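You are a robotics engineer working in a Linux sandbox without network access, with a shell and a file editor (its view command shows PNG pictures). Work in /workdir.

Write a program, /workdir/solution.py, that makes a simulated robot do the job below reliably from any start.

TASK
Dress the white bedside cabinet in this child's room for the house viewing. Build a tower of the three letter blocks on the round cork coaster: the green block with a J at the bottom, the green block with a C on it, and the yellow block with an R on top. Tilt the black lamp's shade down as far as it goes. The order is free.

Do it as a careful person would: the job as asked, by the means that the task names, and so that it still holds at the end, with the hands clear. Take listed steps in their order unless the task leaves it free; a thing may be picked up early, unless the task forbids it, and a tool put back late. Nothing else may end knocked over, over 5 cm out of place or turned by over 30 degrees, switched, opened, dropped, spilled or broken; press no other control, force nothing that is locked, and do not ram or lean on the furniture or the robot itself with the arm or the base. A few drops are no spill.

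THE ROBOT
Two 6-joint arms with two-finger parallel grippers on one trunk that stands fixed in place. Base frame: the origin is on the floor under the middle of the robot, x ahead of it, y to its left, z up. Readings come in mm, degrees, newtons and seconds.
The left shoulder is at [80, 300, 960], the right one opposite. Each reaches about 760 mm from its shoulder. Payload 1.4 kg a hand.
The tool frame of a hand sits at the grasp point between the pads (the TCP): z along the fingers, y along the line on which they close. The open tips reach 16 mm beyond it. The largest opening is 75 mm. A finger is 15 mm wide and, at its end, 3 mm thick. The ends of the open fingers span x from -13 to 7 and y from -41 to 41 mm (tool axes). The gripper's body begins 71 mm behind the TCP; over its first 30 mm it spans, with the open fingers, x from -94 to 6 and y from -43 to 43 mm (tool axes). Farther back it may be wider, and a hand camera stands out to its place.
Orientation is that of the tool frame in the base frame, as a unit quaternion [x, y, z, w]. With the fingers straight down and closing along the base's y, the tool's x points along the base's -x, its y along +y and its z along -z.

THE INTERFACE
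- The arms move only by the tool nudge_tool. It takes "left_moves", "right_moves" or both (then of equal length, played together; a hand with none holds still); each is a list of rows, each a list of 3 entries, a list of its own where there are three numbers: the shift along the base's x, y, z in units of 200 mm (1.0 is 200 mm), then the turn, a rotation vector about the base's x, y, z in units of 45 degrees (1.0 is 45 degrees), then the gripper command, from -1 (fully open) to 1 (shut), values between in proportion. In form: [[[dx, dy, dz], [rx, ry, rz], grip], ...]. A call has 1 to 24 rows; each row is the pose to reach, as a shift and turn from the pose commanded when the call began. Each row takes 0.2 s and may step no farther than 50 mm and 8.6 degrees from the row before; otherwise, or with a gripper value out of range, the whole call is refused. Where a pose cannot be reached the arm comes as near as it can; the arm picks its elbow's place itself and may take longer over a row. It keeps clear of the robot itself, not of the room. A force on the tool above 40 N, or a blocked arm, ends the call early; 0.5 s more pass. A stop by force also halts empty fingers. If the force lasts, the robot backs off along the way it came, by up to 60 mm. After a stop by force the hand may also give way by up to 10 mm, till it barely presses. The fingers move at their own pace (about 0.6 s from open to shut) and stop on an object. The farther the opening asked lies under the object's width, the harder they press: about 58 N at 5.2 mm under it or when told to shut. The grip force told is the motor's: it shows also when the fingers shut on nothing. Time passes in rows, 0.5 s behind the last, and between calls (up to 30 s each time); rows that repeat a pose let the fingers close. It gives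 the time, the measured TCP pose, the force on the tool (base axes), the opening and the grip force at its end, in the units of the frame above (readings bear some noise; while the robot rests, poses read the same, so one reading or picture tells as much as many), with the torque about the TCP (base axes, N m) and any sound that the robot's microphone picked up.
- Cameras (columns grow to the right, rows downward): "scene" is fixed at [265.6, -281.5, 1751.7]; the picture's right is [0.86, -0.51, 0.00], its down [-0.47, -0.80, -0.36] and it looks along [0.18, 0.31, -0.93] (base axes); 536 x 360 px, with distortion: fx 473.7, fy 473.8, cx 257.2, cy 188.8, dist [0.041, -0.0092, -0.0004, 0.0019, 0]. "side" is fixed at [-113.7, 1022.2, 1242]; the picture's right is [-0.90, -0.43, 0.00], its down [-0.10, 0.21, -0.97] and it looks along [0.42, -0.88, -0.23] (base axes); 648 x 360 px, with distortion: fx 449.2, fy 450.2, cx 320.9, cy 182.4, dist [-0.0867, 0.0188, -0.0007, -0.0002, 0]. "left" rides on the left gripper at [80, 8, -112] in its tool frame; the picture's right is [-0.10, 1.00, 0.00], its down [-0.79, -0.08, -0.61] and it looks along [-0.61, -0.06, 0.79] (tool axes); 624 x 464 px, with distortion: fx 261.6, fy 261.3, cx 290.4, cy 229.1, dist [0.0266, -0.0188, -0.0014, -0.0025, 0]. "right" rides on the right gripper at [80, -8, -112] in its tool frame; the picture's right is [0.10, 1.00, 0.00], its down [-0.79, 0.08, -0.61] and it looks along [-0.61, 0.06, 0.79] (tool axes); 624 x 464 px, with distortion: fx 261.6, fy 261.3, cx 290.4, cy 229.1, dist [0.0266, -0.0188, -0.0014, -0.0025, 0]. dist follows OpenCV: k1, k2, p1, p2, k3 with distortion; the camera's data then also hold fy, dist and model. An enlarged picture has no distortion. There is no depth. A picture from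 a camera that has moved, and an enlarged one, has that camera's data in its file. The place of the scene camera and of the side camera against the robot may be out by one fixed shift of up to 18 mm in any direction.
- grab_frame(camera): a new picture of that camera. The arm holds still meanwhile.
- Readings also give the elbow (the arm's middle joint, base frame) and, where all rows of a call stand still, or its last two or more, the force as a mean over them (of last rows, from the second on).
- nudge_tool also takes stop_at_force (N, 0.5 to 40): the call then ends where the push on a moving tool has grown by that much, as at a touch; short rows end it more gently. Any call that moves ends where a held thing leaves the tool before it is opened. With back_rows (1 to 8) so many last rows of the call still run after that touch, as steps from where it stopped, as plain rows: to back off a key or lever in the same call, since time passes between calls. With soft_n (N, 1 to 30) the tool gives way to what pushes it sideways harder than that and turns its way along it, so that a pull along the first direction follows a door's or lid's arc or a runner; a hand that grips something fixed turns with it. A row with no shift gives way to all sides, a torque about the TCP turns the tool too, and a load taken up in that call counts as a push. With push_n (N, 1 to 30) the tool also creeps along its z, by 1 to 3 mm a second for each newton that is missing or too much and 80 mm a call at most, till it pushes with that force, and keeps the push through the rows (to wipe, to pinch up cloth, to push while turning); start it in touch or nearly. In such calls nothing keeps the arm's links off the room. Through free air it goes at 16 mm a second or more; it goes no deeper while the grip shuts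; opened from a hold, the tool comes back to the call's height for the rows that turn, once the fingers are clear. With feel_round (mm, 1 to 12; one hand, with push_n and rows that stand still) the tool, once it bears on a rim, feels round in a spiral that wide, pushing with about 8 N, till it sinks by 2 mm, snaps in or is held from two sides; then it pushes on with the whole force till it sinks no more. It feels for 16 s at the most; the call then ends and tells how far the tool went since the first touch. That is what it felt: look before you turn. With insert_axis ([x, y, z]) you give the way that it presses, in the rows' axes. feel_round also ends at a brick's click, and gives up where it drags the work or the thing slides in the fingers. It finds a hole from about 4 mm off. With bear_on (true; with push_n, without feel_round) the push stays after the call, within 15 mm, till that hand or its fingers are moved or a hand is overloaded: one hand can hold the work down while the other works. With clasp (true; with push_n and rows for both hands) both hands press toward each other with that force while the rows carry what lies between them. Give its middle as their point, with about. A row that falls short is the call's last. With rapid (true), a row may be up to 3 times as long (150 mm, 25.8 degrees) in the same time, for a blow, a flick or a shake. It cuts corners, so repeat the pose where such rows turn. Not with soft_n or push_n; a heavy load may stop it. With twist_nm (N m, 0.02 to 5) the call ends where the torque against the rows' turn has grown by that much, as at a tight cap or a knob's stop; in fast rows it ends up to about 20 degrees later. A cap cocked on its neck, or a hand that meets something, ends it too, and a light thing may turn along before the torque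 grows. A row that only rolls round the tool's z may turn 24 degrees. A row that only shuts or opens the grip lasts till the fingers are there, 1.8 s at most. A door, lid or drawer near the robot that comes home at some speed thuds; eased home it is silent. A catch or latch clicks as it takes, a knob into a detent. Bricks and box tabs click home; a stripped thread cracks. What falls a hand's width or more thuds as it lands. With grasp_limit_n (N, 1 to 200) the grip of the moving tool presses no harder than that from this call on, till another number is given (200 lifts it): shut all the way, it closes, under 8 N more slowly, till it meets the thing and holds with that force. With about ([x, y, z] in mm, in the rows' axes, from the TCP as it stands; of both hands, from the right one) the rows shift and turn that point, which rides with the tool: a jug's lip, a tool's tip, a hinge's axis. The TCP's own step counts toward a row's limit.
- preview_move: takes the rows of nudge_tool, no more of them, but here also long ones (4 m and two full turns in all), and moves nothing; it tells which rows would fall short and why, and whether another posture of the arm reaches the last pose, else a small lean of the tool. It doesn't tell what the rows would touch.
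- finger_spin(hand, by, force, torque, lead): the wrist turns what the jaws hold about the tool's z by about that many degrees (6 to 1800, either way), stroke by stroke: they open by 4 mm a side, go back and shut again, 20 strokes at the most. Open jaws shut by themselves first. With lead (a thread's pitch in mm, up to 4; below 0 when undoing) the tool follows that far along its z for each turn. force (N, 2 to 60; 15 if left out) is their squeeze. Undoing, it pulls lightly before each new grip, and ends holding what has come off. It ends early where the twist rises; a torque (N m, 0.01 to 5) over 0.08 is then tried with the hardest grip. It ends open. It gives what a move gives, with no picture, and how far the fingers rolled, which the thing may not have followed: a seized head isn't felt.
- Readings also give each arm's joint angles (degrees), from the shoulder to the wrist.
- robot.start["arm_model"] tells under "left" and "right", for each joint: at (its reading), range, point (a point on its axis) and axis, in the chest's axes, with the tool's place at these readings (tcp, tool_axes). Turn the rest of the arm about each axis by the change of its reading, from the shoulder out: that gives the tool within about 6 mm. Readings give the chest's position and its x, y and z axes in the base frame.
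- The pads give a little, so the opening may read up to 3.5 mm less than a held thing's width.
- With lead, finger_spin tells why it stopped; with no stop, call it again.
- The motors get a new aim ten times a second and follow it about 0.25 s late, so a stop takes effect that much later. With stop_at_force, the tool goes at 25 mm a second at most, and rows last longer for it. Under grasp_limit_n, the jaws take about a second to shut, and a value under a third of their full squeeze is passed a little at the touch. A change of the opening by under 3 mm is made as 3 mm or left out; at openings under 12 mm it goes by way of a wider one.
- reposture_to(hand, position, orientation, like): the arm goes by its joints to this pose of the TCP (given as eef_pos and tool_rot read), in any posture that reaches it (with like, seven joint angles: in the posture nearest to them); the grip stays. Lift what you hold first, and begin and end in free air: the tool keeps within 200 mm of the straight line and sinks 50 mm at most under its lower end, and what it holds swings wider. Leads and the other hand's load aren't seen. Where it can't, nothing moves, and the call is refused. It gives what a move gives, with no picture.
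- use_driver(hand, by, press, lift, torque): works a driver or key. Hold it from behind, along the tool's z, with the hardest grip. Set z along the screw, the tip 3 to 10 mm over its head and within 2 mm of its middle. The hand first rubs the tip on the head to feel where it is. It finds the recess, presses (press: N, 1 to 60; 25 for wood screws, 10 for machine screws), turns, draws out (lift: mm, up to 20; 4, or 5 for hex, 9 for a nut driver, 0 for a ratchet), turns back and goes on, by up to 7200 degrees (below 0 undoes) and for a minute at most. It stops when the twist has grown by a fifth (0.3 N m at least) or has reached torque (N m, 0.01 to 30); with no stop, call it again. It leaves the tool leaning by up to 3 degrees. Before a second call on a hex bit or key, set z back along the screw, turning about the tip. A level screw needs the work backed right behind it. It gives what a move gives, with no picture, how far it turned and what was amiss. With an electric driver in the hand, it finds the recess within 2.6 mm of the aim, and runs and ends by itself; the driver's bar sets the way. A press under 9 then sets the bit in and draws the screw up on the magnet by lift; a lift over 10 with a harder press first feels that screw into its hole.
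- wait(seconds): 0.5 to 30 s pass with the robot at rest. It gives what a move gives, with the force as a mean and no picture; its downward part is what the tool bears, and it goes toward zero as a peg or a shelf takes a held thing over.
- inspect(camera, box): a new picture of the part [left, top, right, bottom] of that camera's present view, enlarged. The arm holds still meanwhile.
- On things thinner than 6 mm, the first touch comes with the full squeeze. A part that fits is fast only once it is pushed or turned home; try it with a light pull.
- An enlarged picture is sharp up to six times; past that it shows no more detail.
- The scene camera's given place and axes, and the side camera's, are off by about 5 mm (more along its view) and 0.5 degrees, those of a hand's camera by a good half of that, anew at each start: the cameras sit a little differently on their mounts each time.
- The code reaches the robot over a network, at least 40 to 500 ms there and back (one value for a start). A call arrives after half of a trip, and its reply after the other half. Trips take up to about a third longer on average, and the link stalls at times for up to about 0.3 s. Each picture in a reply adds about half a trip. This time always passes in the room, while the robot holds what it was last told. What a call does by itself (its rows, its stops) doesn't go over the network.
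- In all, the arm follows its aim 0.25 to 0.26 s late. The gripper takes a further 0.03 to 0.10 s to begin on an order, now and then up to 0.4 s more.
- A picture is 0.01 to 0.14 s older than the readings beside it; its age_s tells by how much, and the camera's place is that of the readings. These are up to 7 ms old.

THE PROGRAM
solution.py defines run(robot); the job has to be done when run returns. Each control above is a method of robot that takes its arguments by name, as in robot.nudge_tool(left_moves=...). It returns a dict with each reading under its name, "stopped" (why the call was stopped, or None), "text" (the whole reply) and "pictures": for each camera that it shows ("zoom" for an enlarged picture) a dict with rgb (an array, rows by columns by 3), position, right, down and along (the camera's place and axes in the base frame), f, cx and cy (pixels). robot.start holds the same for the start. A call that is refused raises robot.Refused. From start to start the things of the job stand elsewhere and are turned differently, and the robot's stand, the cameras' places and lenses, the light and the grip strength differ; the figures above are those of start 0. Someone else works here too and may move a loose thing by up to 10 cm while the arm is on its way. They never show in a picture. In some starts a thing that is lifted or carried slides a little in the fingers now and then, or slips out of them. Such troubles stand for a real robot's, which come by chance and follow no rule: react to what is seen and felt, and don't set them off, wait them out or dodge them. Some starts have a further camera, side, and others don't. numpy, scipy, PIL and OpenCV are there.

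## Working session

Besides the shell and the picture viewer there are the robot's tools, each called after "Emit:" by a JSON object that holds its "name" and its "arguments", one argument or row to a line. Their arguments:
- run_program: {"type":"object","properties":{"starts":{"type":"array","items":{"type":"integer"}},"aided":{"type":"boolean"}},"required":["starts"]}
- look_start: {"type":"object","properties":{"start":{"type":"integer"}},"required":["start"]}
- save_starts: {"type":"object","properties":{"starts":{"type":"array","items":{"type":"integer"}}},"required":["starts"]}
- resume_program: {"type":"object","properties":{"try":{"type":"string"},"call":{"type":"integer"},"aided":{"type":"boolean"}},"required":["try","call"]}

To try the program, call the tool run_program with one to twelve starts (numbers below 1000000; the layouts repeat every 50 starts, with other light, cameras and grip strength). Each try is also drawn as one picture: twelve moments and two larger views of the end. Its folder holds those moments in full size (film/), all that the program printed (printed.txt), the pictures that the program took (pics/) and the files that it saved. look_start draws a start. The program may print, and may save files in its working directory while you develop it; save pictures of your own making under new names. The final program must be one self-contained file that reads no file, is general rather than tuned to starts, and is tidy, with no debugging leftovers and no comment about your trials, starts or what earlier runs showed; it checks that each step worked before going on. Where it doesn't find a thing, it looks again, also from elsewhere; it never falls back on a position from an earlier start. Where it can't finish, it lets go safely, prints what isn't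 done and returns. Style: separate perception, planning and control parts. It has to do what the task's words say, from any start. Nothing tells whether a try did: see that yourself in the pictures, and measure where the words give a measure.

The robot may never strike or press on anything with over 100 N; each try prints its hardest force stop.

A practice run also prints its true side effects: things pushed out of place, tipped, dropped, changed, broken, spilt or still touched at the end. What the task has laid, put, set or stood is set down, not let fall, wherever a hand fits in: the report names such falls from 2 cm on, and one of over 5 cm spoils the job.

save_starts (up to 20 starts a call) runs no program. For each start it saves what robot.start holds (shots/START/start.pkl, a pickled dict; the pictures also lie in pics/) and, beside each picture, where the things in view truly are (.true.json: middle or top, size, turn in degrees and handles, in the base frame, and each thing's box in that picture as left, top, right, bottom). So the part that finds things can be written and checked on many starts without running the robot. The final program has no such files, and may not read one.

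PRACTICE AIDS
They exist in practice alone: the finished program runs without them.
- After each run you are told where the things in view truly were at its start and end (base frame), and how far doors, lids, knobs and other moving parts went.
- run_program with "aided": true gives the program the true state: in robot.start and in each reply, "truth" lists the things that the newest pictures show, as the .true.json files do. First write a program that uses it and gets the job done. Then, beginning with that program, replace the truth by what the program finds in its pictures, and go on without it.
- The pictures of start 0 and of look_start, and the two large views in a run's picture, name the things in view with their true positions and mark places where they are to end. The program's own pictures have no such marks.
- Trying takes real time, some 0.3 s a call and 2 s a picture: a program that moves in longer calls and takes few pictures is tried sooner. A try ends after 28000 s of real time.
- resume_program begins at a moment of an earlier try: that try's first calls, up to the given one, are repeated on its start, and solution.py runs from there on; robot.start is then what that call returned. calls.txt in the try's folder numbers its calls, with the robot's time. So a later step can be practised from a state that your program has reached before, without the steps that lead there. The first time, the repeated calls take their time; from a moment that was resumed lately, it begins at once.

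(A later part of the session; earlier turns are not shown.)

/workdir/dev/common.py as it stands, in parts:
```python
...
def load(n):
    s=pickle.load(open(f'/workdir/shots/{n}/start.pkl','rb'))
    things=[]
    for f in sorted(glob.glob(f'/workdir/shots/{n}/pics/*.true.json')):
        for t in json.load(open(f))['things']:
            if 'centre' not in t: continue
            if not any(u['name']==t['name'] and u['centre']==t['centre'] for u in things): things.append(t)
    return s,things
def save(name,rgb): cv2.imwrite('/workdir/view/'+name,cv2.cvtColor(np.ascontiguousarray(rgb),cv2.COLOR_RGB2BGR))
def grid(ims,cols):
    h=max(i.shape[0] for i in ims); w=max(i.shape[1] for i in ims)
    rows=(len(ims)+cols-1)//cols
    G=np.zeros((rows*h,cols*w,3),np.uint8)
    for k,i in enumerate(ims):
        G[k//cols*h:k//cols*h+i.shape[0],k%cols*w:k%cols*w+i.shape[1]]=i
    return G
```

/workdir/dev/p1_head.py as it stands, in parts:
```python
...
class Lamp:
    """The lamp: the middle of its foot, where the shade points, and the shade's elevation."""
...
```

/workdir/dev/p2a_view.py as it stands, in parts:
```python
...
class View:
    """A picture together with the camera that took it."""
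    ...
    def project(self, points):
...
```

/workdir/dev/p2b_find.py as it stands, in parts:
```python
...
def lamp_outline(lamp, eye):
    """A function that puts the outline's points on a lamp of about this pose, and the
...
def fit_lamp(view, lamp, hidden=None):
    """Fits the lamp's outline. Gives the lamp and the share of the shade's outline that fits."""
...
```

```bash
cd /workdir; cat dev/p2a_view.py; cat dev/p2b_find.py
```

```text
# ======================================================================================
# Perception
# ======================================================================================

class View:
    """A picture together with the camera that took it."""

    def __init__(self, picture):
        self.rgb = np.asarray(picture["rgb"], np.float32)
        self.size = np.array(self.rgb.shape[1::-1])
        self.position = np.array(picture["position"], float)
        self.axes = Rotation.from_matrix(
            np.array([picture["right"], picture["down"], picture["along"]], float).T).as_matrix()
        self.focal = np.array([picture["f"], picture.get("fy", picture["f"])], float)
        self.centre = np.array([picture["cx"], picture["cy"]], float)
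        self.dist = np.array(picture.get("dist", np.zeros(5)), float)

    def project(self, points):
        local = (points - self.position) @ self.axes
        depth = np.maximum(local[..., 2], 1.0)
        x, y = np.clip(local[..., 0] / depth, -2, 2), np.clip(local[..., 1] / depth, -2, 2)
        k1, k2, p1, p2, k3 = self.dist
        r2 = np.minimum(x * x + y * y, 2.5)
        gain = 1 + r2 * (k1 + r2 * (k2 + r2 * k3))
        bent = np.stack([x * gain + 2 * p1 * x * y + p2 * (r2 + 2 * x * x),
                         y * gain + 2 * p2 * x * y + p1 * (r2 + 2 * y * y)], -1)
        return self.centre + self.focal * bent

    def ray(self, pixel):
        """The line of sight through a pixel, scaled to unit depth."""
        bent = ((np.asarray(pixel, float) - self.centre) / self.focal).reshape(1, 1, 2)
        return self.axes @ np.append(cv2.undistortPoints(bent, np.eye(3), self.dist).ravel(), 1.0)

    def at_height(self, pixel, height):
        ray = self.ray(pixel)
        return self.position + ray * (height - self.position[2]) / min(ray[2], -1e-3)

    def scale(self, point):
        """Pixels per mm at a point."""
        return self.focal[0] / max((point - self.position) @ self.axes[:, 2], 1.0)

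    def shows(self, points):
        pixels = self.project(points)
        return np.all((pixels > 1) & (pixels < self.size - 2), -1)

    def sample(self, image, points):
        pixels = self.project(points)
        return map_coordinates(image, [pixels[..., 1], pixels[..., 0]], order=1, mode="nearest")

    def ink(self, colour, blur):
        """How strongly each pixel shows a colour, whatever the light: about 1 on the paint."""
        r, g, b = np.moveaxis(cv2.GaussianBlur(self.rgb, (0, 0), max(blur, 0.3)), -1, 0)
        if colour == "green":
            return (g - r) / (g + r + 30) / 0.2
        if colour == "yellow":
            return (g - b) / (g + b + 30) / 0.40
        if colour == "cork":
            return (r - b) / (r + b + 30) / 0.25
        return -np.log(np.maximum(r, np.maximum(g, b)) + 12)


def peak(curves, steps):
    """Where each curve (a row) is highest, between the steps, and how high it is there."""
    best = np.clip(curves.argmax(1), 1, len(steps) - 2)
    rows = np.arange(len(curves))
    before, at, after = (curves[rows, best + k] for k in (-1, 0, 1))
    bend = np.maximum(2 * at - before - after, 1e-9)
    return steps[best] + np.clip((after - before) / (2 * bend), -1, 1) * (steps[1] - steps[0]), at


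def edge_residual(view, points, outward, tangent):
    """A function that tells how far (mm) model points are seen from these edge points."""
    pixels = view.project(points)
    along = unit(view.project(points + tangent) - pixels)
    across = np.stack([-along[:, 1], along[:, 0]], -1)
    across *= np.sign(np.sum((view.project(points + outward) - pixels) * across, -1))[:, None]
    across /= view.scale(points.mean(0))
    return lambda model: np.sum((view.project(model) - pixels) * across, -1)


# ---- Blocks: every face bears a painted frame, and the frames give the block's pose.

FRAME_MIDDLE, FRAME_WIDTH = 13.55, 1.9


def frame_samples(count):
    """Points along the frames in the block's axes, with their faces' normals, the ways
    out from the faces' middles and the ways along the frames."""
    ways = np.vstack([np.eye(3), -np.eye(3)])
    rows = [(n * BLOCK / 2 + out * FRAME_MIDDLE + np.cross(n, out) * t, n, out, np.cross(n, out))
            for n in ways for out in ways if n @ out == 0 for t in np.linspace(-10.5, 10.5, count)]
    return np.array(rows).swapaxes(0, 1)


def visible_frames(view, cube, samples, hidden):
    """The samples that face the camera, in the block's axes and in the base's."""
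    placed = samples @ cube.axes.T
    placed[0] += cube.centre
    seen = np.sum(unit(view.position - placed[0]) * placed[1], -1) > 0.2
    if hidden is not None:
        seen &= ~hidden(placed[0])
    return samples[0][seen], placed[:, seen]


def search_cube(view, colour, guesses, radius, hidden=None):
    """The guess that best matches the picture when slid by up to radius (mm) across it."""
    shrink = min(1.0, 0.9 / view.scale(guesses[0].centre))
    ink = cv2.resize(view.ink(colour, 0.45 / shrink), None, fx=shrink, fy=shrink)
    reach = int(radius * view.scale(guesses[0].centre) * shrink) + 1
    pad = 2 * reach + 2
    ink = np.pad(ink, pad, mode="edge")
    windows = np.lib.stride_tricks.sliding_window_view(ink, (2 * reach + 1,) * 2)
    samples, best = frame_samples(4), (-np.inf, None, None)
    for cube in guesses:
        _, (points, _, outward, _) = visible_frames(view, cube, samples, hidden)
        if not len(points):
            continue
        values = []
        for offset in (0.0, -2.6, 2.6):
            pixels = np.rint((view.project(points + offset * outward) + 0.5) * shrink - 0.5)
            x, y = np.clip(pixels + pad - reach, 0, np.array(windows.shape[1::-1]) - 1).T
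            values.append(windows[y.astype(int), x.astype(int)])
        contrast = np.clip(values[0] - np.maximum(values[1], values[2]), -0.1, 0.4)
        score = contrast.sum(0) / np.sqrt(len(points))
        if score.max() > best[0]:
            row, column = np.unravel_index(score.argmax(), score.shape)
            best = (score.max(), cube, np.array([column - reach, row - reach]) / shrink)
    _, cube, slide = best
    if cube is None:
        return None
    ray = view.ray(view.project(cube.centre) + slide)
    return Cube(view.position + ray * view.focal[0] / view.scale(cube.centre), cube.axes)


def refine_cube(view, colour, cube, hidden=None, stiffness=0.02):
    """Fits the frames to the picture. Gives the cube and the share of its frames that fit.
    The stiffness holds the cube to the lean that it was guessed to have."""
    pixel = 1 / view.scale(cube.centre)
    ink = view.ink(colour, max(0.2 / pixel, 0.6))
    samples, guessed, share = frame_samples(9), cube.axes, 0.0
    for span in (3.0, 2.2, 1.5, 1.0, 1.0):
        local, (points, _, outward, tangent) = visible_frames(view, cube, samples, hidden)
        steps = np.linspace(-span, span, 31)

        def ink_at(offset):
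            return view.sample(ink, points[:, None] + (steps + offset)[:, None] * outward[:, None])

        half, rim = FRAME_WIDTH / 2, max(0.45, 0.8 * pixel)
        rise = np.maximum(ink_at(rim - half) - ink_at(-rim - half), 0)
        fall = np.maximum(ink_at(half - rim) - ink_at(half + rim), 0)
        offset, contrast = peak(np.sqrt(rise * fall), steps)
        good = (contrast > 0.15) & view.shows(points)
        if good.sum() < 14:
            return cube, 0.0
        miss = edge_residual(view, (points + offset[:, None] * outward)[good],
                             outward[good], tangent[good])

        def residual(x):
            axes = turn(x[3:]) @ cube.axes
            return np.append(miss(cube.centre + x[:3] + local[good] @ axes.T),
                             stiffness * turn_vector(axes @ guessed.T)[:2])

        fit = least_squares(residual, np.zeros(6), loss="cauchy", f_scale=0.15 * span, max_nfev=12)
        cube = Cube(cube.centre + fit.x[:3], turn(fit.x[3:]) @ cube.axes)
        share = np.sum(np.abs(fit.fun[:-2]) < max(0.3, 0.6 * pixel)) / len(points)
    return cube, share


LETTER_STROKES = {  # width and the points along the stroke, from the face's middle
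    "J": [(4.2, [(2, 7.5), (2, -4.5), (1, -6.5)]), (1.2, [(-2, 9.1), (6, 9.1)]),
          (1.5, [(1.5, -7), (-0.5, -8.8), (-3, -9.1), (-5.3, -8.4), (-5.4, -5.6)])],
    "C": [(3.4, [(-4.4, 4.6), (-5.6, 2), (-5.6, -2), (-4.4, -4.6)]),
          (1.3, [(-4, 6), (-1.5, 7.3), (2, 7.6), (5.7, 6.4), (5.7, 4)]),
          (1.3, [(-4, -6), (-1.5, -7.3), (2, -7.4), (5.7, -6.2), (5.7, -3.6)])]}


def read_letter(view, cube):
    """The letter that a green block shows on one of its faces, or None."""
    steps = np.arange(-11, 11.1, 0.25)
    best, found = 0.6, None
    for normal, across in zip(*(np.vstack([w, -w]) for w in (cube.axes.T, np.roll(cube.axes.T, 1, 0)))):
        middle = cube.centre + normal * BLOCK / 2
        if unit(view.position - middle) @ normal < 0.2:
            continue
        points = middle + steps[None, :, None] * across - steps[:, None, None] * np.cross(normal, across)
        face = cv2.GaussianBlur(view.sample(view.ink("green", 0.5), points), (0, 0), 2.5)
        for letter, strokes in LETTER_STROKES.items():
            drawn = np.zeros(face.shape, np.float32)
            for width, stroke in strokes:
                pixels = np.rint((np.array(stroke) * (1, -1) + 11) * 4).astype(np.int32)
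                cv2.polylines(drawn, [pixels], False, 1.0, int(width * 4))
            drawn = cv2.GaussianBlur(drawn, (0, 0), 2.5)
            match = max(np.corrcoef(np.rot90(face, k).ravel(), drawn.ravel())[0, 1] for k in range(4))
            if match > best:
                best, found = match, letter
    return found


# ---- Maps of the space before the robot, seen from above, in which things are searched.

CELL = 4.0
MAP_X, MAP_Y = np.arange(220.0, 860.0, CELL), np.arange(-440.0, 440.0, CELL)


def map_points(height):
    return np.stack(np.broadcast_arrays(MAP_X[:, None], MAP_Y[None, :], height), -1)


def from_above(view, image, height):
    """An image laid on the level plane at a height; 0 where the picture does not reach."""
    points = map_points(height)
    return view.sample(image, points) * view.shows(points)


def map_peaks(score, height, least, count):
    """The places of a map's highest peaks, the highest first."""
    top = (score == cv2.dilate(score, np.ones((9, 9), np.uint8))) & (score > least)
    return list(map_points(height)[top][np.argsort(-score[top])[:count]])


def disc(radius):
    """A filter for maps that takes the mean over a disc."""
    steps = np.arange(-int(radius / CELL), int(radius / CELL) + 1) * CELL
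    inside = np.hypot(steps[:, None], steps) <= radius
    return (inside / inside.sum()).astype(np.float32)


def block_spots(view, height):
    """Places at a height where the picture has a small patch of the blocks' colours."""
    r, g, b = np.moveaxis(cv2.GaussianBlur(view.rgb, (0, 0), 0.7), -1, 0)
    paint = np.minimum(g - b, 2.3 * g - b - 1.3 * r) / (g + 40)
    paint = from_above(view, np.clip(paint, 0, 0.4), height)
    score = cv2.filter2D(paint, -1, disc(18)) - cv2.filter2D(paint, -1, disc(60))
    return map_peaks(score, height, 0.04, 6)


# ---- The coaster: a cork disc on the pale top.

def coaster_spots(view, height):
    """Places at a height where the picture has a patch of cork's colour and the coaster's size."""
    r, g, b = np.moveaxis(cv2.GaussianBlur(view.rgb, (0, 0), 1.2), -1, 0)
    hue = (g - b) / np.maximum(r - b, 1)
    cork = (view.ink("cork", 1.2) > 0.55) & (hue > 0.35) & (hue < 0.8)
    cork = from_above(view, cork.astype(np.float32), height)
    inner, outer = (cv2.filter2D(cork, -1, disc(COASTER_RADIUS + d)) for d in (-2, 20))
    return map_peaks(3 * inner - 4 * outer, height, 0.2, 3)


def fit_coaster(view, centre, hidden=None):
    """Fits the coaster's outline. Gives the middle of its top and the share of it that fits."""
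    pixel = 1 / view.scale(centre)
    ink = np.minimum(view.ink("cork", max(0.4 / pixel, 0.8)), 0.9)
    dark = view.ink("black", 1.0)
    outward = heading(np.arange(0.0, 360.0, 4.0))
    tangent, share = np.cross(UP, outward), 0.0
    for span in (28.0, 16.0, 8.0, 4.0, 3.0):
        facing = np.sum((view.position - centre - COASTER_RADIUS * outward) * outward, -1) > 0
        rim = COASTER_RADIUS * outward - COASTER_HEIGHT * facing[:, None] * UP
        steps, reach = np.linspace(-span, span, 57), max(1.2, 0.08 * span, 1.5 * pixel)
        line = (centre + rim)[:, None] + steps[:, None] * outward[:, None]
        inside, outside = line - reach * outward[:, None], line + reach * outward[:, None]
        on_top = view.sample(dark, outside + outward[:, None]) < view.sample(dark, inside) + 0.35
        fall = (view.sample(ink, inside) - view.sample(ink, outside)) * (on_top & view.shows(outside))
        offset, contrast = peak(gaussian_filter1d(fall, 1.0, axis=1), steps)
        good = contrast > 0.25
        if hidden is not None:
            good &= ~hidden(centre + rim)
        if good.sum() < 20:
            return centre, 0.0
        miss = edge_residual(view, (centre + rim + offset[:, None] * outward)[good],
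                             outward[good], tangent[good])
        depth = unit(centre - view.position)
        fit = least_squares(lambda x: np.append(miss(centre + x + rim[good]), 0.01 * span * x @ depth),
                            np.zeros(3), loss="cauchy", f_scale=0.12 * span, max_nfev=15)
        centre = centre + fit.x
        share = np.mean(np.abs(fit.fun[:-1]) < max(0.8, pixel)) * good.mean()
    return centre, share


# ---- The lamp: the dark outlines of its foot and its shade.

def shade_outline(lamp, eye):
    """The edge of the shade's dark outside as seen from a place, in the shade's axes:
    points, the ways out of the shade there, and the ways along the edge."""
    eye = lamp.shade_axes() @ (eye - lamp.on_shade(np.zeros(3)))
    off_axis, towards = np.hypot(eye[1], eye[2]), np.arctan2(eye[2], eye[1])
    ahead, rows = np.array([1.0, 0.0, 0.0]), []

    def radial(angle):
        return np.array([0.0, np.cos(towards + angle), np.sin(towards + angle)])

    def grazing(along):
        before, radius, after = np.interp([along - 1, along, along + 1], *Lamp.PROFILE.T)
        slope = (after - before) / 2
        return radius, slope, np.arccos(np.clip((radius + slope * (eye[0] - along)) / off_axis, -1, 1))

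    for along in (-20, -12, -4, 4, 12, 33, 39, 50, 58, 66, 76, 84, 92, 104, 112, 120):
        radius, slope, angle = grazing(along)
        for way in (radial(angle), radial(-angle)) if 0 < angle < np.pi else ():
            rows.append((along * ahead + radius * way, way, ahead + slope * way))
    (back, back_radius), (mouth, mouth_radius) = Lamp.PROFILE[[0, -1]]
    for angle in np.linspace(-0.85, 0.85, 19) * grazing(mouth - 2)[2]:
        rows.append((mouth * ahead + mouth_radius * radial(angle), ahead, radial(angle + np.pi / 2)))
    for angle in np.array([-0.9, -0.7, -0.5, 0.5, 0.7, 0.9]) + np.pi * (eye[0] < back):
        rows.append((back * ahead + back_radius * radial(angle), -ahead, radial(angle + np.pi / 2)))
    return np.array(rows).swapaxes(0, 1)


def lamp_outline(lamp, eye):
    """A function that puts the outline's points on a lamp of about this pose, and the
    ways out of the lamp and along the outline at those points."""
    on_shade, shade_out, shade_along = shade_outline(lamp, eye)
    foot_out = heading(np.arange(0.0, 360.0, 10.0))
    facing = (foot_out @ (eye - lamp.foot) > Lamp.FOOT_RADIUS)[:, None]
    on_foot = Lamp.FOOT_RADIUS * foot_out + np.where(facing, 4.0, 12.0) * UP
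    axes = lamp.shade_axes()
    return (lambda other: np.vstack([other.on_shade(on_shade), other.foot + on_foot]),
            np.vstack([shade_out @ axes, foot_out]),
            np.vstack([shade_along @ axes, np.cross(UP, foot_out)]))


def darkness(view, blur):
    """0 on what is as pale as the cabinet, 1 on what is as dark as the lamp."""
    dark = view.ink("black", blur)
    return np.clip((dark - np.percentile(dark, 15) - 0.25) / 0.75, 0, 1)


def search_lamp(view, top):
    """The poses of the lamp whose outlines best match the picture."""
    levels = (top + 8, top + Lamp.HINGE[1])
    dark, pad = darkness(view, 2.5 * view.scale(map_points(top)[80, 80])), 110
    seen = [np.pad(from_above(view, np.ones_like(dark), z), pad)[::2, ::2] for z in levels]
    maps = [np.pad(from_above(view, dark, z), pad)[::2, ::2] for z in levels]
    places, found = map_points(top)[::2, ::2], []
    middle = places[len(places) // 2, len(places[0]) // 2]

    def contrast(level, points, outward):
        def looked_up(images, spots):
            spots = view.position + (spots - view.position) * (
                (levels[level] - view.position[2]) / (spots[:, 2:] - view.position[2]))
            cells = np.rint((spots - middle)[:, :2] / (2 * CELL)).astype(int) + pad // 2
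            windows = np.lib.stride_tricks.sliding_window_view(images[level], places.shape[:2])
            return windows[tuple(np.clip(cells, 0, pad - 1).T)]
        inside, outside = points - 9 * outward, points + 9 * outward
        step = looked_up(maps, inside) * (1.3 - looked_up(maps, outside)) - 0.4
        return (step * looked_up(seen, outside)).mean(0)

    foot_out = heading(np.arange(0.0, 360.0, 10.0))
    foot = contrast(0, middle + 8 * UP + Lamp.FOOT_RADIUS * foot_out, foot_out)
    for azimuth in np.arange(0.0, 360.0, 10.0):
        for elevation in (5.0, -15.0, -35.0, -55.0):
            lamp = Lamp(middle, azimuth, elevation)
            points, outward, _ = shade_outline(lamp, view.position)
            score = 0.6 * foot + contrast(1, lamp.on_shade(points), outward @ lamp.shade_axes())
            found.append((score.max(), Lamp(places.reshape(-1, 3)[score.argmax()], azimuth, elevation)))
    return [lamp for _, lamp in sorted(found, key=lambda pair: -pair[0])[:4]]


def fit_lamp(view, lamp, hidden=None):
    """Fits the lamp's outline. Gives the lamp and the share of the shade's outline that fits."""
    pixel = 1 / view.scale(lamp.hinge)
    dark, share = darkness(view, max(0.6 / pixel, 0.6)), 0.0
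    for span in (24.0, 16.0, 10.0, 6.0, 4.0, 4.0):
        place, outward, tangent = lamp_outline(lamp, view.position)
        points, steps, reach = place(lamp), np.linspace(-span, span, 41), max(2.0, 1.2 * pixel)
        sight = unit(points - view.position)
        across = unit(np.cross(sight, tangent))
        outward = across * np.sign(np.sum(across * outward, -1))[:, None]
        line = points[:, None] + steps[:, None] * outward[:, None]
        fall = (view.sample(dark, line - reach * outward[:, None])
                - view.sample(dark, line + reach * outward[:, None])) * view.shows(line)
        offset, contrast = peak(gaussian_filter1d(fall, 1.5, axis=1), steps)
        good = contrast > 0.25
        if hidden is not None:
            good &= ~hidden(points)
        if good.sum() < 15:
            return lamp, 0.0
        miss = edge_residual(view, (points + offset[:, None] * outward)[good], outward[good], tangent[good])

        def moved(x):
            return Lamp(lamp.foot + (x[0], x[1], 0), lamp.azimuth + x[2], lamp.elevation + x[3])

        fit = least_squares(lambda x: np.append(miss(place(moved(x))[good]), 0.03 * x), np.zeros(4),
                            loss="cauchy", f_scale=0.2 * span, max_nfev=15)
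        fits = np.zeros(len(points), bool)
        fits[good] = np.abs(fit.fun[:-4]) < max(2.5, 1.5 * pixel)
        lamp, share = moved(fit.x), fits[:-36].mean()
    return lamp, share
```

```bash
cd /workdir; cat dev/p3_plan.py; cat dev/p3b_choose.py; cat dev/p4_control.py; cat solution.py
```

```text
# ======================================================================================
# Planning
# ======================================================================================
# A pose of the hand is [x, y, z, azimuth, tilt]. The fingers always close along a level
# line; they point straight down at tilt 0 and level along the azimuth at tilt 90.

FULL_OPENING = 75.0
LAMP_MARGIN, BLOCK_MARGIN, TOP_MARGIN = 16.0, 6.0, 3.0
TRAVEL_MARGIN = 12.0  # kept on top of the others while the hand travels
GRIP_RISE = 8.0  # the grasp point lies this far above a block's middle
STAND_OFF = 30.0  # how far from the shade the fingers wait


def tool_axes(pose):
    """The tool's axes, as columns, at one pose or at many."""
    ahead, tilt = heading(pose[..., 3]), np.radians(pose[..., 4])[..., None]
    x = -np.cos(tilt) * ahead - np.sin(tilt) * UP
    z = np.sin(tilt) * ahead - np.cos(tilt) * UP
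    return np.stack([x, np.cross(z, x), z], -1)


def shifted(pose, shift):
    return pose + np.append(shift, (0.0, 0.0))


def hand_balls(opening):
    """The gripper and its camera as balls: rows of x, y, z (tool axes) and radius."""
    balls = [(87, 9, -121, 14), (58, 9, -125, 8), (34, 9, -125, 8), (10, 9, -125, 8),
             (-78, 0, -104, 17)]
    balls += [(-44, 0, z, 31) for z in (-110, -135, -160, -180)]
    balls += [(x, y, -81, 15) for x in (-80, -55, -30, -6) for y in (-31, 0, 31)]
    for z, back, thick, count in ((14, -8, 4, 2), (2, -17, 6, 3), (-12, -31, 9, 3),
                                  (-26, -48, 14, 4), (-42, -76, 20, 4), (-60, -92, 24, 5)):
        for x in np.linspace(back + thick / 2, 7 - thick / 2, count):
            balls += [(x, side * (opening + thick) / 2, z, thick / 2) for side in (-1, 1)]
    return np.array(balls, float)


class Arm:
    """Closed-form kinematics of one arm, measured off the robot's own arm model.

    The joints are truly some degrees from where they are read, and the fixed camera that
    places the things is shifted. Sightings by the hand's camera calibrate both."""

    JOINTS = [0, 1, 3, 4, 5, 6]

    def __init__(self, start, side):
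        model, chest = start["arm_model"][side], np.array(start["chest position"])
        point = np.array(model["point"])[self.JOINTS] + chest
        axis = np.array(model["axis"])[self.JOINTS]
        tcp, axes = np.array(model["tcp"]) + chest, np.array(model["tool_axes"]).T
        wrist = point[4] + axis[4] * ((point[5] - point[4]) @ axis[4])
        self.pillar = np.append(point[0, :2], point[1, 2])
        self.shoulder_out = level_distance(point[1], point[0])
        self.upper, self.fore, self.link = np.linalg.norm(
            [point[2] - point[1], point[3] - point[2], wrist - point[3]], axis=1)
        self.wrist_in_tool = (wrist - tcp) @ axes
        angles, _, parts = self.solve(tcp, axes)
        own_axes = np.array([UP] + [parts["normal"]] * 3 + [parts["motor"], axes[:, 2]])
        sign = np.sign(np.sum(axis * own_axes, axis=1))[:, None]
        room = np.array(model["range"])[self.JOINTS] - np.array(model["at"])[self.JOINTS, None]
        self.limits = np.sort(angles[:, None] + sign * room, axis=1)
        self.offsets, self.shift, self.sightings = np.zeros(6), np.zeros(3), []

    def solve(self, tcp, axes):
        """Joint angles, the reach to spare (mm) and the places of the arm's parts."""
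        x, z = axes[..., 0], axes[..., 2]
        wrist = tcp + axes @ self.wrist_in_tool
        pan = azimuth_of(wrist - self.pillar)
        out, normal = heading(pan), heading(pan + 90)
        sideways = np.sum(z * normal, -1)
        link = unit(z - sideways[..., None] * normal)
        motor = np.cross(link, normal)
        knuckle = wrist - self.link * link
        shoulder = self.pillar + self.shoulder_out * out
        span = np.linalg.norm(knuckle - shoulder, axis=-1)

        def pitch(v):
            return np.degrees(np.arctan2(np.sum(v * out, -1), v[..., 2]))

        cosine = (self.upper ** 2 + span ** 2 - self.fore ** 2) / (2 * self.upper * span)
        upper = pitch(knuckle - shoulder) - np.degrees(np.arccos(np.clip(cosine, -1, 1)))
        lean = np.radians(upper)[..., None]
        elbow = shoulder + self.upper * (np.sin(lean) * out + np.cos(lean) * UP)
        fore = pitch(knuckle - elbow)
        roll = np.arctan2(np.sum(np.cross(x, motor) * z, -1), -np.sum(x * motor, -1))
        angles = np.stack([pan, upper, wrap(fore - upper), wrap(pitch(link) - fore),
                           np.degrees(np.arcsin(np.clip(sideways, -1, 1))), np.degrees(roll)], -1)
        parts = dict(normal=normal, motor=motor, link=link, wrist=wrist, knuckle=knuckle,
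                     elbow=elbow)
        return angles, self.upper + self.fore - span, parts

    def forward(self, angles):
        """The TCP and the tool's axes at joint angles, for one set of them or for many."""
        out, normal = heading(angles[..., 0]), heading(angles[..., 0] + 90)
        pitch = np.radians(np.cumsum(angles[..., 1:4], -1))[..., None]
        links = np.sin(pitch) * out[..., None, :] + np.cos(pitch) * UP
        wrist = self.pillar + self.shoulder_out * out + [self.upper, self.fore, self.link] @ links
        yaw, roll = np.radians(angles[..., 4:5]), np.radians(angles[..., 5:6])
        z = np.cos(yaw) * links[..., 2, :] + np.sin(yaw) * normal
        motor = np.cross(links[..., 2, :], normal)
        x = -np.cos(roll) * motor - np.sin(roll) * np.cross(z, motor)
        axes = np.stack([x, np.cross(z, x), z], -1)
        return wrist - axes @ self.wrist_in_tool, axes

    def true_place(self, tcp, axes):
        """Where the tool is when it reads so."""
        tcp, axes = self.forward(self.solve(tcp, axes)[0] + self.offsets)
        return tcp + self.shift, axes

    def read_place(self, tcp, axes):
        """What the tool reads when it is there."""
        return self.forward(self.solve(tcp - self.shift, axes)[0] - self.offsets)

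    def calibrate(self, reading, seen, known, weights):
        """Takes in that, at a reading, a cube seen at one place truly has another.
        The weights tell how well its x, y, z and its turn about each are known."""
        tcp, axes = self.true_place(*reading)
        local = Cube((seen.centre - tcp) @ axes, axes.T @ seen.squared_to(known.axes).axes)
        self.sightings.append((self.solve(*reading)[0], local, known, np.array(weights, float)))

        def residual(x):
            rows = [x[:6] / 3.0, x[6:] / 14.0]
            for index, (angles, local, known, weights) in enumerate(self.sightings[-12:][::-1]):
                tcp, axes = self.forward(angles + x[:6])
                miss = np.append(tcp + x[6:] + axes @ local.centre - known.centre,
                                 turn_vector(axes @ local.axes @ known.axes.T))
                rows.append(weights * miss / np.repeat((3.5, 1.0) if index else (0.2, 0.35), 3))
            return np.concatenate(rows)

        x = least_squares(residual, np.append(self.offsets, self.shift)).x
        self.offsets, self.shift = x[:6], x[6:]

    def posture(self, poses, opening):
        """For many poses: the room left in reach and joints, and arm and hand as balls."""
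        tcp, axes = poses[:, :3], tool_axes(poses)
        angles, spare, p = self.solve(tcp - self.shift, axes)
        read = angles - self.offsets
        to_limit = np.minimum(read - self.limits[:, 0], self.limits[:, 1] - read).min(-1)
        room = np.minimum(spare - 2.0, np.minimum(1.5 * (read[:, 2] - 13.0), 2.0 * (to_limit - 5.0)))
        forearm = p["elbow"] - p["knuckle"]
        forearm = forearm + 50 * np.cross(p["normal"], unit(forearm))
        links = [p["wrist"] + 55 * p["motor"], p["wrist"] + 74 * p["motor"],
                 p["wrist"] + 70 * p["motor"] - 16 * p["link"], p["wrist"] - 45 * p["link"]]
        links += [p["knuckle"] + share * forearm for share in (0, 0.2, 0.4, 0.6, 0.8)]
        hand = hand_balls(opening)
        centres = np.concatenate([tcp[:, None] + np.einsum("nij,kj->nki", axes, hand[:, :3]),
                                  np.stack(links, 1) + self.shift], 1)
        return room, centres, np.append(hand[:, 3], np.full(len(links), 38.0))


@dataclass
class Obstacles:
    """What the arm has to keep clear of."""
    top: float
    wall: float
    coaster: np.ndarray
    lamp: Lamp
    cubes: list
    with_shade: bool = True

    def clearance(self, points, radii):
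        """The least gap beyond the margins, over the last axis of the points. The gap over
        the top counts double: its height is well known, and the fingers work close to it."""
        on_coaster = np.linalg.norm((points - self.coaster)[..., :2], axis=-1) < COASTER_RADIUS + 8
        height = points[..., 2] - self.top - COASTER_HEIGHT * on_coaster
        gaps = [2 * (height - TOP_MARGIN) - radii, self.wall - points[..., 0],
                self.lamp.stand_distance(points) - LAMP_MARGIN]
        gaps += [cube.distance(points) - BLOCK_MARGIN for cube in self.cubes]
        if self.with_shade:
            gaps.append(self.lamp.shade_distance(points) - LAMP_MARGIN)
        return (np.min(gaps, axis=0) - radii).min(-1)


def slack(arm, obstacles, poses, opening, loaded=False):
    """How far each pose is from being out of reach or too near to something; below 0 it is."""
    poses = np.atleast_2d(poses)
    room, centres, radii = arm.posture(poses, opening)
    room = np.minimum(room, obstacles.clearance(centres, radii))
    if loaded:
        rim = 21 * heading(np.arange(0.0, 360.0, 45.0)) - (BLOCK / 2 + GRIP_RISE) * UP
        room = np.minimum(room, obstacles.clearance(poses[:, None, :3] + rim, 4.0))
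    return room


def pose_distance(a, b):
    return np.linalg.norm((a - b) * (1, 1, 1, 2, 2), axis=-1)


def plan_path(arm, obstacles, start, goal, opening, loaded=False):
    """Poses to go through in straight lines, the goal last; None where there is no way."""
    ends = np.array([start, goal])
    at_ends = np.minimum(slack(arm, obstacles, ends, opening, loaded), 0) - 1.0

    def free(poses):
        ramp = at_ends + 0.2 * pose_distance(poses[:, None], ends)
        return slack(arm, obstacles, poses, opening, loaded) >= ramp.min(1).clip(max=TRAVEL_MARGIN)

    random = np.random.default_rng(0)
    spread = (40, 40, 30, 20, 0 if loaded else 10)
    for count, width in ((0, 0), (120, 1.0), (300, 2.2)):
        vias = start + random.random((count, 1)) * (goal - start) + shifted(np.zeros(5), 30 * UP)
        vias = vias + width * random.normal(size=(count, 5)) * spread
        raised = [shifted(end, rise * UP) for end in ends for rise in (20, 40, 60, 90, 120)]
        vias = np.vstack([raised, vias[vias[:, 2] > ends[:, 2].min()]])
        nodes = np.vstack([ends, vias[free(vias)]])
        cost = pose_distance(nodes[:, None], nodes) + 25
        checked = np.zeros(cost.shape, bool)
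        for _ in range(400):
            length, following = dijkstra(cost, indices=1, return_predecessors=True)
            if not np.isfinite(length[0]):
                break
            route = [0]
            while route[-1] != 1:
                route.append(following[route[-1]])
            for a, b in zip(route, route[1:]):
                line = np.linspace(nodes[a], nodes[b], int(cost[a, b] / 7))
                if not (checked[a, b] or free(line).all()):
                    cost[a, b] = cost[b, a] = 0
                    break
                checked[a, b] = True
            else:
                return nodes[route[1:]]
    return None


# ---- Tilting the shade: the shut fingers press on its back and follow it round the hinge.

def pressing_pose(lamp, aim):
    """The pose at which the shut fingers, aimed by azimuth and tilt, touch the shade's back.
    The lower the shade, the nearer to its mouth they touch, so that their drag helps."""
    along = np.interp(lamp.elevation, (-60.0, 5.0), (102.0, 84.0))
    axes, fingers = tool_axes(np.append(np.zeros(3), aim)), hand_balls(0.0)[-42:]
    tcp = lamp.on_shade((along, 0.0, np.interp(along, *Lamp.PROFILE.T) + 20)) - axes @ (5, 0, 14)
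    for _ in range(4):
        gap = (lamp.shade_distance(tcp + fingers[:, :3] @ axes.T) - fingers[:, 3]).min()
        tcp = tcp - gap * lamp.shade_axes()[2]
    return np.append(tcp, aim)


def pressing_aim(arm, obstacles, lowest):
    """The hand's azimuth and tilt that suit the whole way down, or None."""
    lamp, around = obstacles.lamp, replace(obstacles, with_shade=False)
    stages = [replace(lamp, elevation=e) for e in np.linspace(lamp.elevation, lowest, 6)]
    best, found = -np.inf, None
    for askew in np.arange(-60.0, 61.0, 10.0):
        for tilt in (60.0, 68.0, 76.0, 84.0):
            aim = (wrap(lamp.azimuth + 180 + askew), tilt)
            poses = np.array([pressing_pose(stage, aim) for stage in stages])
            ready = shifted(poses[0], STAND_OFF * lamp.shade_axes()[2])
            room = min(slack(arm, around, poses, 0.0).min(), slack(arm, obstacles, ready, 0.0)[0])
            score = min(room, 20.0) - 0.3 * abs(askew) - 0.3 * abs(tilt - 68)
            if room >= 0 and score > best:
                best, found = score, aim
    return found


# ======================================================================================
# Control
# ======================================================================================

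class Trouble(Exception):
    """A step did not go as planned; the things have to be looked over again."""


class Hand:
    """Moves one hand to true poses, through its calibrated arm."""

    ROW_SHIFT, ROW_TURN, MOST_ROWS = 200.0, 45.0, 22

    def __init__(self, robot, side):
        self.robot, self.side, self.arm = robot, side, Arm(robot.start, side)
        self.take_in(robot.start)
        self.asked_opening = FULL_OPENING
        camera, (tcp, axes) = View(robot.start["pictures"][side]), self.reading
        self.mount = (camera.position - tcp) @ axes, axes.T @ camera.axes

    def take_in(self, reply):
        self.reading = (np.array(reply[f"{self.side}_eef_pos"], float),
                        Rotation.from_quat(reply[f"{self.side}_tool_rot"]).as_matrix())
        self.opening = float(reply[f"{self.side}_opening"])
        self.force = np.array(reply[f"{self.side}_contact_force"], float)

    @property
    def place(self):
        return self.arm.true_place(*self.reading)

    @property
    def pose(self):
        tcp, axes = self.place
        pan = azimuth_of(tcp - self.arm.pillar)
        azimuth = pan + wrap(azimuth_of(axes[:, 1]) - 90 - pan)
        return np.append(tcp, (azimuth, np.degrees(np.arctan2(-axes[2, 0], -axes[2, 2]))))

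    def put_camera(self, view):
        """Moves a view of this hand's camera to where the camera truly is."""
        tcp, axes = self.place
        view.position, view.axes = tcp + axes @ self.mount[0], axes @ self.mount[1]
        return view

    def take_in_picture(self, view):
        """Takes the hand's reading from a fresh picture of its camera."""
        axes = view.axes @ self.mount[1].T
        self.reading = view.position - axes @ self.mount[0], axes
        return self.put_camera(view)

    def send(self, shifts, turns, **options):
        grip = float(1 - 2 * self.asked_opening / FULL_OPENING)
        rows = [[(shift / self.ROW_SHIFT).tolist(), (vector / self.ROW_TURN).tolist(), grip]
                for shift, vector in zip(shifts, turns)]
        reply = self.robot.nudge_tool(**{f"{self.side}_moves": rows}, **options)
        self.take_in(reply)
        return reply["stopped"]

    def follow(self, poses, skews=None, **options):
        """Goes through poses, a row each. Tells why it was stopped, if it was."""
        aims = tool_axes(poses) if skews is None else turn(skews) @ tool_axes(poses)
        tcps, axes = self.arm.read_place(poses[:, :3], aims)
        return self.send(tcps - self.reading[0], turn_vector(axes @ self.reading[1].T), **options)

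    def move(self, goal, step=25.0, **options):
        """Goes straight to a pose, easing in and out. Tells why it was stopped, if it was."""
        for _ in range(8):
            start = self.pose
            skew = turn_vector(self.place[1] @ tool_axes(start).T)
            turning = np.abs(goal - start)[3:].sum() + np.linalg.norm(skew)
            rows = 1.4 * max(np.linalg.norm((goal - start)[:3]) / step, turning / 6.5) + 1
            part = min(1.0, (self.MOST_ROWS - 1) / rows)
            time = np.linspace(0, 1, int(np.ceil(rows * part)) + 1)[1:]
            share = part * np.append(time - 0.3 * np.sin(2 * np.pi * time) / (2 * np.pi), 1.0)[:, None]
            stopped = self.follow(start + share * (goal - start), (1 - share) * skew, **options)
            if stopped or part == 1.0:
                return stopped
        return "the arm does not get there"

    def settle(self, goal, within, step=25.0, **options):
        """Goes to a pose, and makes up for what the joints' friction has held back."""
        for _ in range(4):
            stopped = self.move(goal, step, **options)
            if stopped or pose_distance(self.pose, goal) <= within:
                break
        return stopped

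    def set_opening(self, opening):
        self.asked_opening = opening
        return self.send(np.zeros((3, 3)), np.zeros((3, 3)))


class Eyes:
    """Takes pictures with the fixed cameras and with the camera of the working hand."""

    def __init__(self, robot, hand):
        self.robot, self.hand = robot, hand
        self.lenses = {name: View(picture) for name, picture in robot.start["pictures"].items()}

    def camera(self, name):
        """A camera as it stands now, to tell what it would show."""
        lens = self.lenses[name]
        return self.hand.put_camera(lens) if name == self.hand.side else lens

    def _view(self, name, picture):
        return self.hand.take_in_picture(View(picture)) if name == self.hand.side else View(picture)

    def look(self, name):
        return self._view(name, self.robot.grab_frame(camera=name)["pictures"][name])

    def zoom(self, name, points, margin):
        """An enlarged picture of points with a margin (mm) round them."""
        lens, points = self.camera(name), np.atleast_2d(points)
        pixels = lens.project(points)
        half = np.ptp(pixels, axis=0) / 2 + margin * lens.scale(points.mean(0))
        half = np.clip(half, lens.size / 12, lens.size / 2)
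        middle = np.clip((pixels.max(0) + pixels.min(0)) / 2, half, lens.size - half)
        box = np.rint(np.append(middle - half, middle + half)).astype(int).tolist()
        return self._view(name, self.robot.inspect(camera=name, box=box)["pictures"]["zoom"])


import sys, pickle, time; sys.path.insert(0,'/workdir/dev')
for f in 'p1_head p2a_view p2b_find p3_plan p3b_choose p4_control'.split(): exec(open(f'/workdir/dev/{f}.py').read())
def truth_world(T):
    g=lambda nm:[t for t in T if t['name']==nm and 'centre' in t]
    l=g('desk lamp')[0]; c=g('coaster')[0]
    lamp=Lamp(np.array(l['centre'][:2]+[720.]),l['yaw']+180,5.2)
    B=[Cube.upright(b['centre'],b['yaw']) for b in g('letter block')]
    return lamp,np.array(c['centre'][:2]+[726.]),B
def run(robot):
    sys.stdout=open('out.txt','w'); np.set_printoptions(precision=1,suppress=True)
    s=robot.start; lamp,co,B=truth_world(s['truth']); h=Hand(robot,'left'); eyes=Eyes(robot,h); log=[]
    r=Hand(robot,'right'); r.move(shifted(r.pose,(-70,-100,40)))
    ob=Obstacles(720,lamp.foot[0]+165,co,lamp,B)
    v=eyes.zoom('left',B[0].centre,65)
    c,q=refine_cube(v,'green',search_cube(v,'green',[Cube.upright(B[0].centre,y) for y in range(0,90,5)],45))
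    print('cal',q,c.centre-B[0].centre)
    if q>.5: h.arm.calibrate(h.reading,c,B[0],np.ones(6)); print(h.arm.offsets,h.arm.shift)
    aim=pressing_aim(h.arm,ob,-62); print('aim',aim)
    def snap(tag):
        lens=eyes.camera('scene'); pts=lamp_outline(lamp,lens.position)[0](lamp); u=lens.project(pts)
        box=np.clip([u.min(0)-12,u.max(0)+12],0,lens.size).astype(int).ravel().tolist()
        rep=robot.inspect(camera='scene',box=box); T=robot.grab_frame(camera='scene')['truth']
        sh=[t for t in T if t['name']=='lamp shade'][0]; l=[t for t in T if t['name']=='desk lamp'][0]
        print('   ',tag,'now',sh['now'],'piv',sh['pivot'],l['centre'],l['yaw'],l['tilt']); log.append((tag,rep['pictures']['zoom'],T))
    snap('start')
    h.set_opening(0)
    ready=shifted(pressing_pose(lamp,aim),STAND_OFF*lamp.shade_axes()[2])
    for p in plan_path(h.arm,ob,h.pose,ready,0): print(h.settle(p,3),p,h.pose-p)
    e0=18
    for e in (5,-5,-15,-30,-45,-50,-54,-58,-62,-66,-70):
        P=np.array([pressing_pose(replace(lamp,elevation=x),aim) for x in np.linspace(e0,e,int((e0-e)/2)+2)[1:]]); e0=e
        st=h.follow(P); L=replace(lamp,elevation=e)
        print(e,st,'lag',L.shade_axes()@(h.pose-P[-1])[:3],'F',L.shade_axes()@h.force)
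        if e<=-15: snap(e)
    h.move(shifted(h.pose,50*L.shade_axes()[2]+[0,30,0])); snap('end')
    pickle.dump(log,open('log.pkl','wb'))
```

View /workdir/start0/pics/000_scene.png

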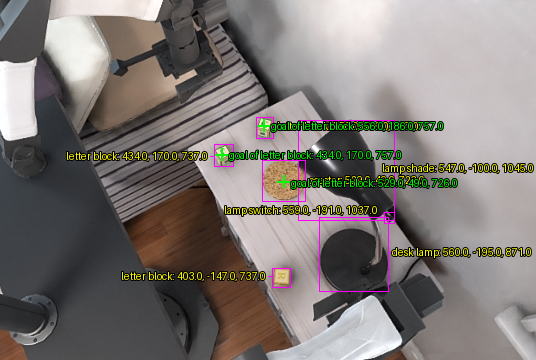

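```bash
cd /workdir; cat dev/common.py; cat dev/t2.py; cat dev/t7.py; cat dev/t4.py; nproc; free -g; cat shots/0/pics/000_scene.true.json 2>/dev/null | head -c 2500 || ls shots/0 shots/0/pics
```

```text
import pickle, json, glob, numpy as np, cv2, os
def load(n):
    s=pickle.load(open(f'/workdir/shots/{n}/start.pkl','rb'))
    things=[]
    for f in sorted(glob.glob(f'/workdir/shots/{n}/pics/*.true.json')):
        for t in json.load(open(f))['things']:
            if 'centre' not in t: continue
            if not any(u['name']==t['name'] and u['centre']==t['centre'] for u in things): things.append(t)
    return s,things
def save(name,rgb): cv2.imwrite('/workdir/view/'+name,cv2.cvtColor(np.ascontiguousarray(rgb),cv2.COLOR_RGB2BGR))
def grid(ims,cols):
    h=max(i.shape[0] for i in ims); w=max(i.shape[1] for i in ims)
    rows=(len(ims)+cols-1)//cols
    G=np.zeros((rows*h,cols*w,3),np.uint8)
    for k,i in enumerate(ims):
        G[k//cols*h:k//cols*h+i.shape[0],k%cols*w:k%cols*w+i.shape[1]]=i
    return G
from common import *
exec(open('p1_head.py').read()+open('p3_plan.py').read())
def truth_world(T):
    g=lambda nm:[t for t in T if t['name']==nm]
    l=g('desk lamp')[0]; c=g('coaster')[0]
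    lamp=Lamp(np.array(l['centre'][:2]+[720.]),l['yaw']+180,5.2)
    B=[Cube.upright(b['centre'],b['yaw']) for b in g('letter block')]
    return lamp,np.array(c['centre'][:2]+[726.]),B
if __name__=='__main__':
  for n in range(50):
    s,T=load(n); arm=Arm(s,'left')
    if n==0: print(vars(arm))
    lamp,co,B=truth_world(T)
    wall=max([lamp.foot[0]+74,co[0]+50]+[b.centre[0]+17 for b in B])+25
    out=f'{n:2d} '
    tilts=np.arange(0,56,5.)
    for k,b in enumerate(B):
        ob=Obstacles(720,wall,co,lamp,B[k+1:]+[Cube.upright(co+UP*(17+34*j),0) for j in range(k)])
        pk=[]
        for t in tilts:
            P=np.array([[*(b.centre+UP*7),wrap(b.yaw+90*q),t] for q in range(4)])
            pk.append(np.minimum(slack(arm,ob,P,60),slack(arm,ob,shifted(P,UP*35),60)).max())
        ob.cubes=B[k+1:]
        pl=[]
        for t in tilts:
            P=np.array([[*(co+UP*(24+34*k)),a,t] for a in range(-150,100,5)])
            pl.append(np.minimum(slack(arm,ob,P,55),slack(arm,ob,shifted(P,UP*15),55)).max())
        pk=np.array(pk);pl=np.array(pl)
        out+='JCR'[k]+' '+''.join('#' if a>=0 and b>=0 else 'p' if a>=0 else 'l' if b>=0 else '.' for a,b in zip(pk,pl))+f' {pk.max():4.0f} {pl.max():4.0f} | '
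    print(out)
from common import *
import time
for f in 'p1_head p2a_view p2b_find'.split(): exec(open(f'/workdir/dev/{f}.py').read())
for n in range(50):
    s,T=load(n); B=[np.array(t['centre']) for t in T if t['name']=='letter block']; co=np.array([t['centre'] for t in T if t['name']=='coaster'][0])+[0,0,3]
    L=np.array([t['centre'] for t in T if t['name']=='desk lamp'][0]); L[2]=720
    v=View(s['pictures']['scene']); sp=block_spots(v,745.)
    o=''.join(next(('JCR'[k] for k,b in enumerate(B) if level_distance(b,p)<35),'x') for p in sp)
    cs=coaster_spots(v,726.); c,q=fit_coaster(v,cs[0]) if cs else (co*0,0)
    off=v.at_height(v.project(c),726)-co
    t0=time.time(); F=[fit_lamp(v,l) for l in search_lamp(v,720.)]; l,ql=max(F,key=lambda a:a[1])
    print(n,o,'co',len(cs),np.round(c-co),round(q,2),'lamp',np.round((l.foot-L-off)[:2]),round(l.azimuth,1),round(l.elevation,1),[round(float(a[1]),2) for a in F],round(time.time()-t0,1))
from common import *
for f in 'p1_head p2a_view p3_plan'.split(): exec(open(f'/workdir/dev/{f}.py').read())
def draw(v,cube,im=None):
    im=v.rgb.astype(np.uint8).copy() if im is None else im
    _,(p,_,o,_)=visible_frames(v,cube,frame_samples(9),None)
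    for d in(-FRAME_WIDTH/2,FRAME_WIDTH/2):
        for u in v.project(p+d*o): cv2.circle(im,(int(u[0]*16),int(u[1]*16)),14,(255,0,0),-1,cv2.LINE_AA,4)
    return im
ims=[]
for n in (0,1,4,27):
    s,T=load(n); B=[t for t in T if t['name']=='letter block']
    for e in pickle.load(open(f'../runs/007_start{n}/log.pkl','rb')):
        k=e['tag']; v=View(e['pic'])
        if isinstance(k,str):
            if e['cam']=='left' and n==27: ims.append(v.rgb.astype(np.uint8))
            continue
        col='yellow' if k==2 else 'green'; X=np.array(B[k]['centre'])
        c=search_cube(v,col,[Cube.upright(X,y) for y in range(0,90,5)],30 if e['cam']=='scene' else 18)
        c,q=refine_cube(v,col,c)
        true=Cube.upright(X,B[k]['yaw']); c=c.squared_to(true.axes)
        E=true.axes@c.axes.T
        if e['cam']=='left':
            tcp=X+E@(e['tcp']-c.centre)
            print(n,k,'left q',round(q,2),'tcp err',np.round(tcp-e['tcp'],1),'rot base',np.round(turn_vector(E),1),'tool',np.round(turn_vector(E)@e['axes'],1),np.round(e['q']))
            if n==27: ims.append(draw(v,c))
        else: print(n,k,'scene q',round(q,2),np.round(c.centre-X,1),np.round(turn_vector(E),1))
save('z.png',grid(ims,3))
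2
               total        used        free      shared  buff/cache   available
Mem:               3           0           3           0           0           3
Swap:              0           0           0
{"time_s": 0.0, "things": [{"name": "letter block", "centre": [434.0, 170.0, 737.0], "size": [34.0, 34.0, 34.0], "yaw": 178.0, "tilt": 0, "foot_top_z": [720.0, 754.0], "box": [214, 144, 233, 166]}, {"name": "coaster", "top": [529.0, 49.0, 726.0], "size": [80.0, 80.0], "yaw": -19.0}, {"name": "letter block", "centre": [556.0, 186.0, 737.0], "size": [34.0, 34.0, 34.0], "yaw": -46.0, "tilt": 0, "foot_top_z": [720.0, 754.0], "box": [256, 117, 273, 138]}, {"name": "letter block", "centre": [403.0, -147.0, 737.0], "size": [34.0, 34.0, 34.0], "yaw": -125.0, "tilt": 0, "foot_top_z": [720.0, 754.0], "box": [272, 268, 290, 287]}, {"name": "lamp shade", "centre": [547.0, -100.0, 1045.0], "handles": [[554.0, -156.0, 1040.0]], "moves": "turns", "axis": [0.99, 0.14, 0.0], "pivot": [554.0, -150.0, 1017.0], "now": 33.0, "shut_open": [-30.0, 35.0], "box": [298, 120, 394, 220]}, {"name": "desk lamp", "centre": [560.0, -195.0, 871.0], "size": [148.0, 148.0, 303.0], "yaw": -82.0, "tilt": 0, "foot_top_z": [720.0, 1023.0], "box": [319, 217, 388, 291]}, {"name": "lamp switch", "centre": [559.0, -191.0, 1037.0], "handles": [[560.0, -194.0, 1037.0]], "moves": "turns", "axis": [0.14, -0.99, -0.09], "pivot": [558.0, -180.0, 1038.0], "now": 90.0, "shut_open": [0.0, 90.0], "box": [384, 212, 394, 223]}, {"name": "coaster", "centre": [529.0, 49.0, 723.0], "size": [100.0, 100.0, 6.0], "yaw": -19.0, "tilt": 0, "foot_top_z": [720.0, 726.0], "box": [262, 160, 305, 201]}]}
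```

```bash
cd /workdir/dev; cat > t8.py <<'EOF'
from common import *
for f in 'p1_head p2a_view p2b_find'.split(): exec(open(f'/workdir/dev/{f}.py').read())
def drawl(v,l,im,col):
    p=lamp_outline(l,v.position)[0](l)
    for u in v.project(p): cv2.circle(im,(int(u[0]*16),int(u[1]*16)),24,col,-1,cv2.LINE_AA,4)
ims=[]
print(set((t['now'],tuple(t['shut_open'])) for n in range(50) for t in load(n)[1] if t['name']=='lamp shade'))
for n in (0,28):
    for tag,pic,T in pickle.load(open(f'../runs/008_start{n}/log.pkl','rb')):
        v=View(pic); sh=[t for t in T if t['name']=='lamp shade'][0]; l=[t for t in T if t['name']=='desk lamp'][0]
        L=Lamp(np.array(l['centre'][:2]+[720.]),l['yaw']+180,sh['now']-27.8)
        F,q=fit_lamp(v,L)
        print(n,tag,round(L.elevation,1),'fit',np.round(F.foot-L.foot,1),round(F.azimuth-L.azimuth,1),round(F.elevation-L.elevation,1),round(q,2),v.rgb.shape)
        if tag in('start','end',-58):
            im=v.rgb.astype(np.uint8).copy(); drawl(v,F,im,(255,0,0)); ims.append(im)
save('z.png',grid(ims,3))
EOF
python t8.py
```

```text
{(33.0, (-30.0, 35.0))}
0 start 5.2 fit [2.8 2.4 0. ] 2.8 7.8 0.46 (357, 536, 3)
0 -15 -11.4 fit [2.4 2.5 0. ] 1.3 1.8 0.54 (357, 536, 3)
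0 -30 -28.5 fit [2.9 2.1 0. ] -1.3 -7.0 0.56 (357, 536, 3)
0 -45 -40.5 fit [3.3 1.4 0. ] -0.6 -3.2 0.56 (357, 536, 3)
0 -50 -49.4 fit [3.1 1.3 0. ] -0.4 -2.3 0.57 (357, 536, 3)
0 -54 -53.2 fit [2.9 1.2 0. ] -0.3 -1.9 0.57 (357, 536, 3)
0 -58 -57.8 fit [2.9 0.9 0. ] -0.2 -1.4 0.66 (357, 536, 3)
0 -62 -57.8 fit [3.5 0.7 0. ] -0.2 -1.3 0.64 (357, 536, 3)
0 -66 -57.8 fit [2.3 1.4 0. ] -0.6 -1.4 0.58 (357, 536, 3)
0 -70 -57.8 fit [2.2 1.  0. ] -0.5 -1.6 0.58 (357, 536, 3)
0 end -57.8 fit [2.3 1.  0. ] -0.4 -1.6 0.6 (357, 536, 3)
28 start 5.2 fit [ 1.9 10.8  0. ] 1.6 2.8 0.88 (357, 536, 3)
28 -15 -8.3 fit [ 2.2 10.2  0. ] 1.7 3.3 0.82 (357, 536, 3)
28 -30 -29.0 fit [2.7 9.1 0. ] 1.5 2.4 0.81 (357, 536, 3)
28 -45 -37.2 fit [2.2 8.8 0. ] 0.8 1.1 0.81 (357, 536, 3)
28 -50 -49.6 fit [1.5 9.8 0. ] 0.3 0.4 0.81 (357, 536, 3)
28 -54 -51.5 fit [ 1.7 10.   0. ] 0.4 0.4 0.77 (357, 536, 3)
28 -58 -56.1 fit [ 1.7 10.   0. ] 0.5 0.3 0.77 (357, 536, 3)
28 -62 -57.8 fit [ 2.  10.3  0. ] 0.6 0.1 0.75 (357, 536, 3)
28 -66 -57.8 fit [ 2.  10.1  0. ] 0.7 0.1 0.79 (357, 536, 3)
28 -70 -57.8 fit [ 1.8 10.1  0. ] 0.6 0.2 0.77 (357, 536, 3)
28 end -57.8 fit [ 2. 10.  0.] 0.8 0.5 0.81 (357, 536, 3)
```

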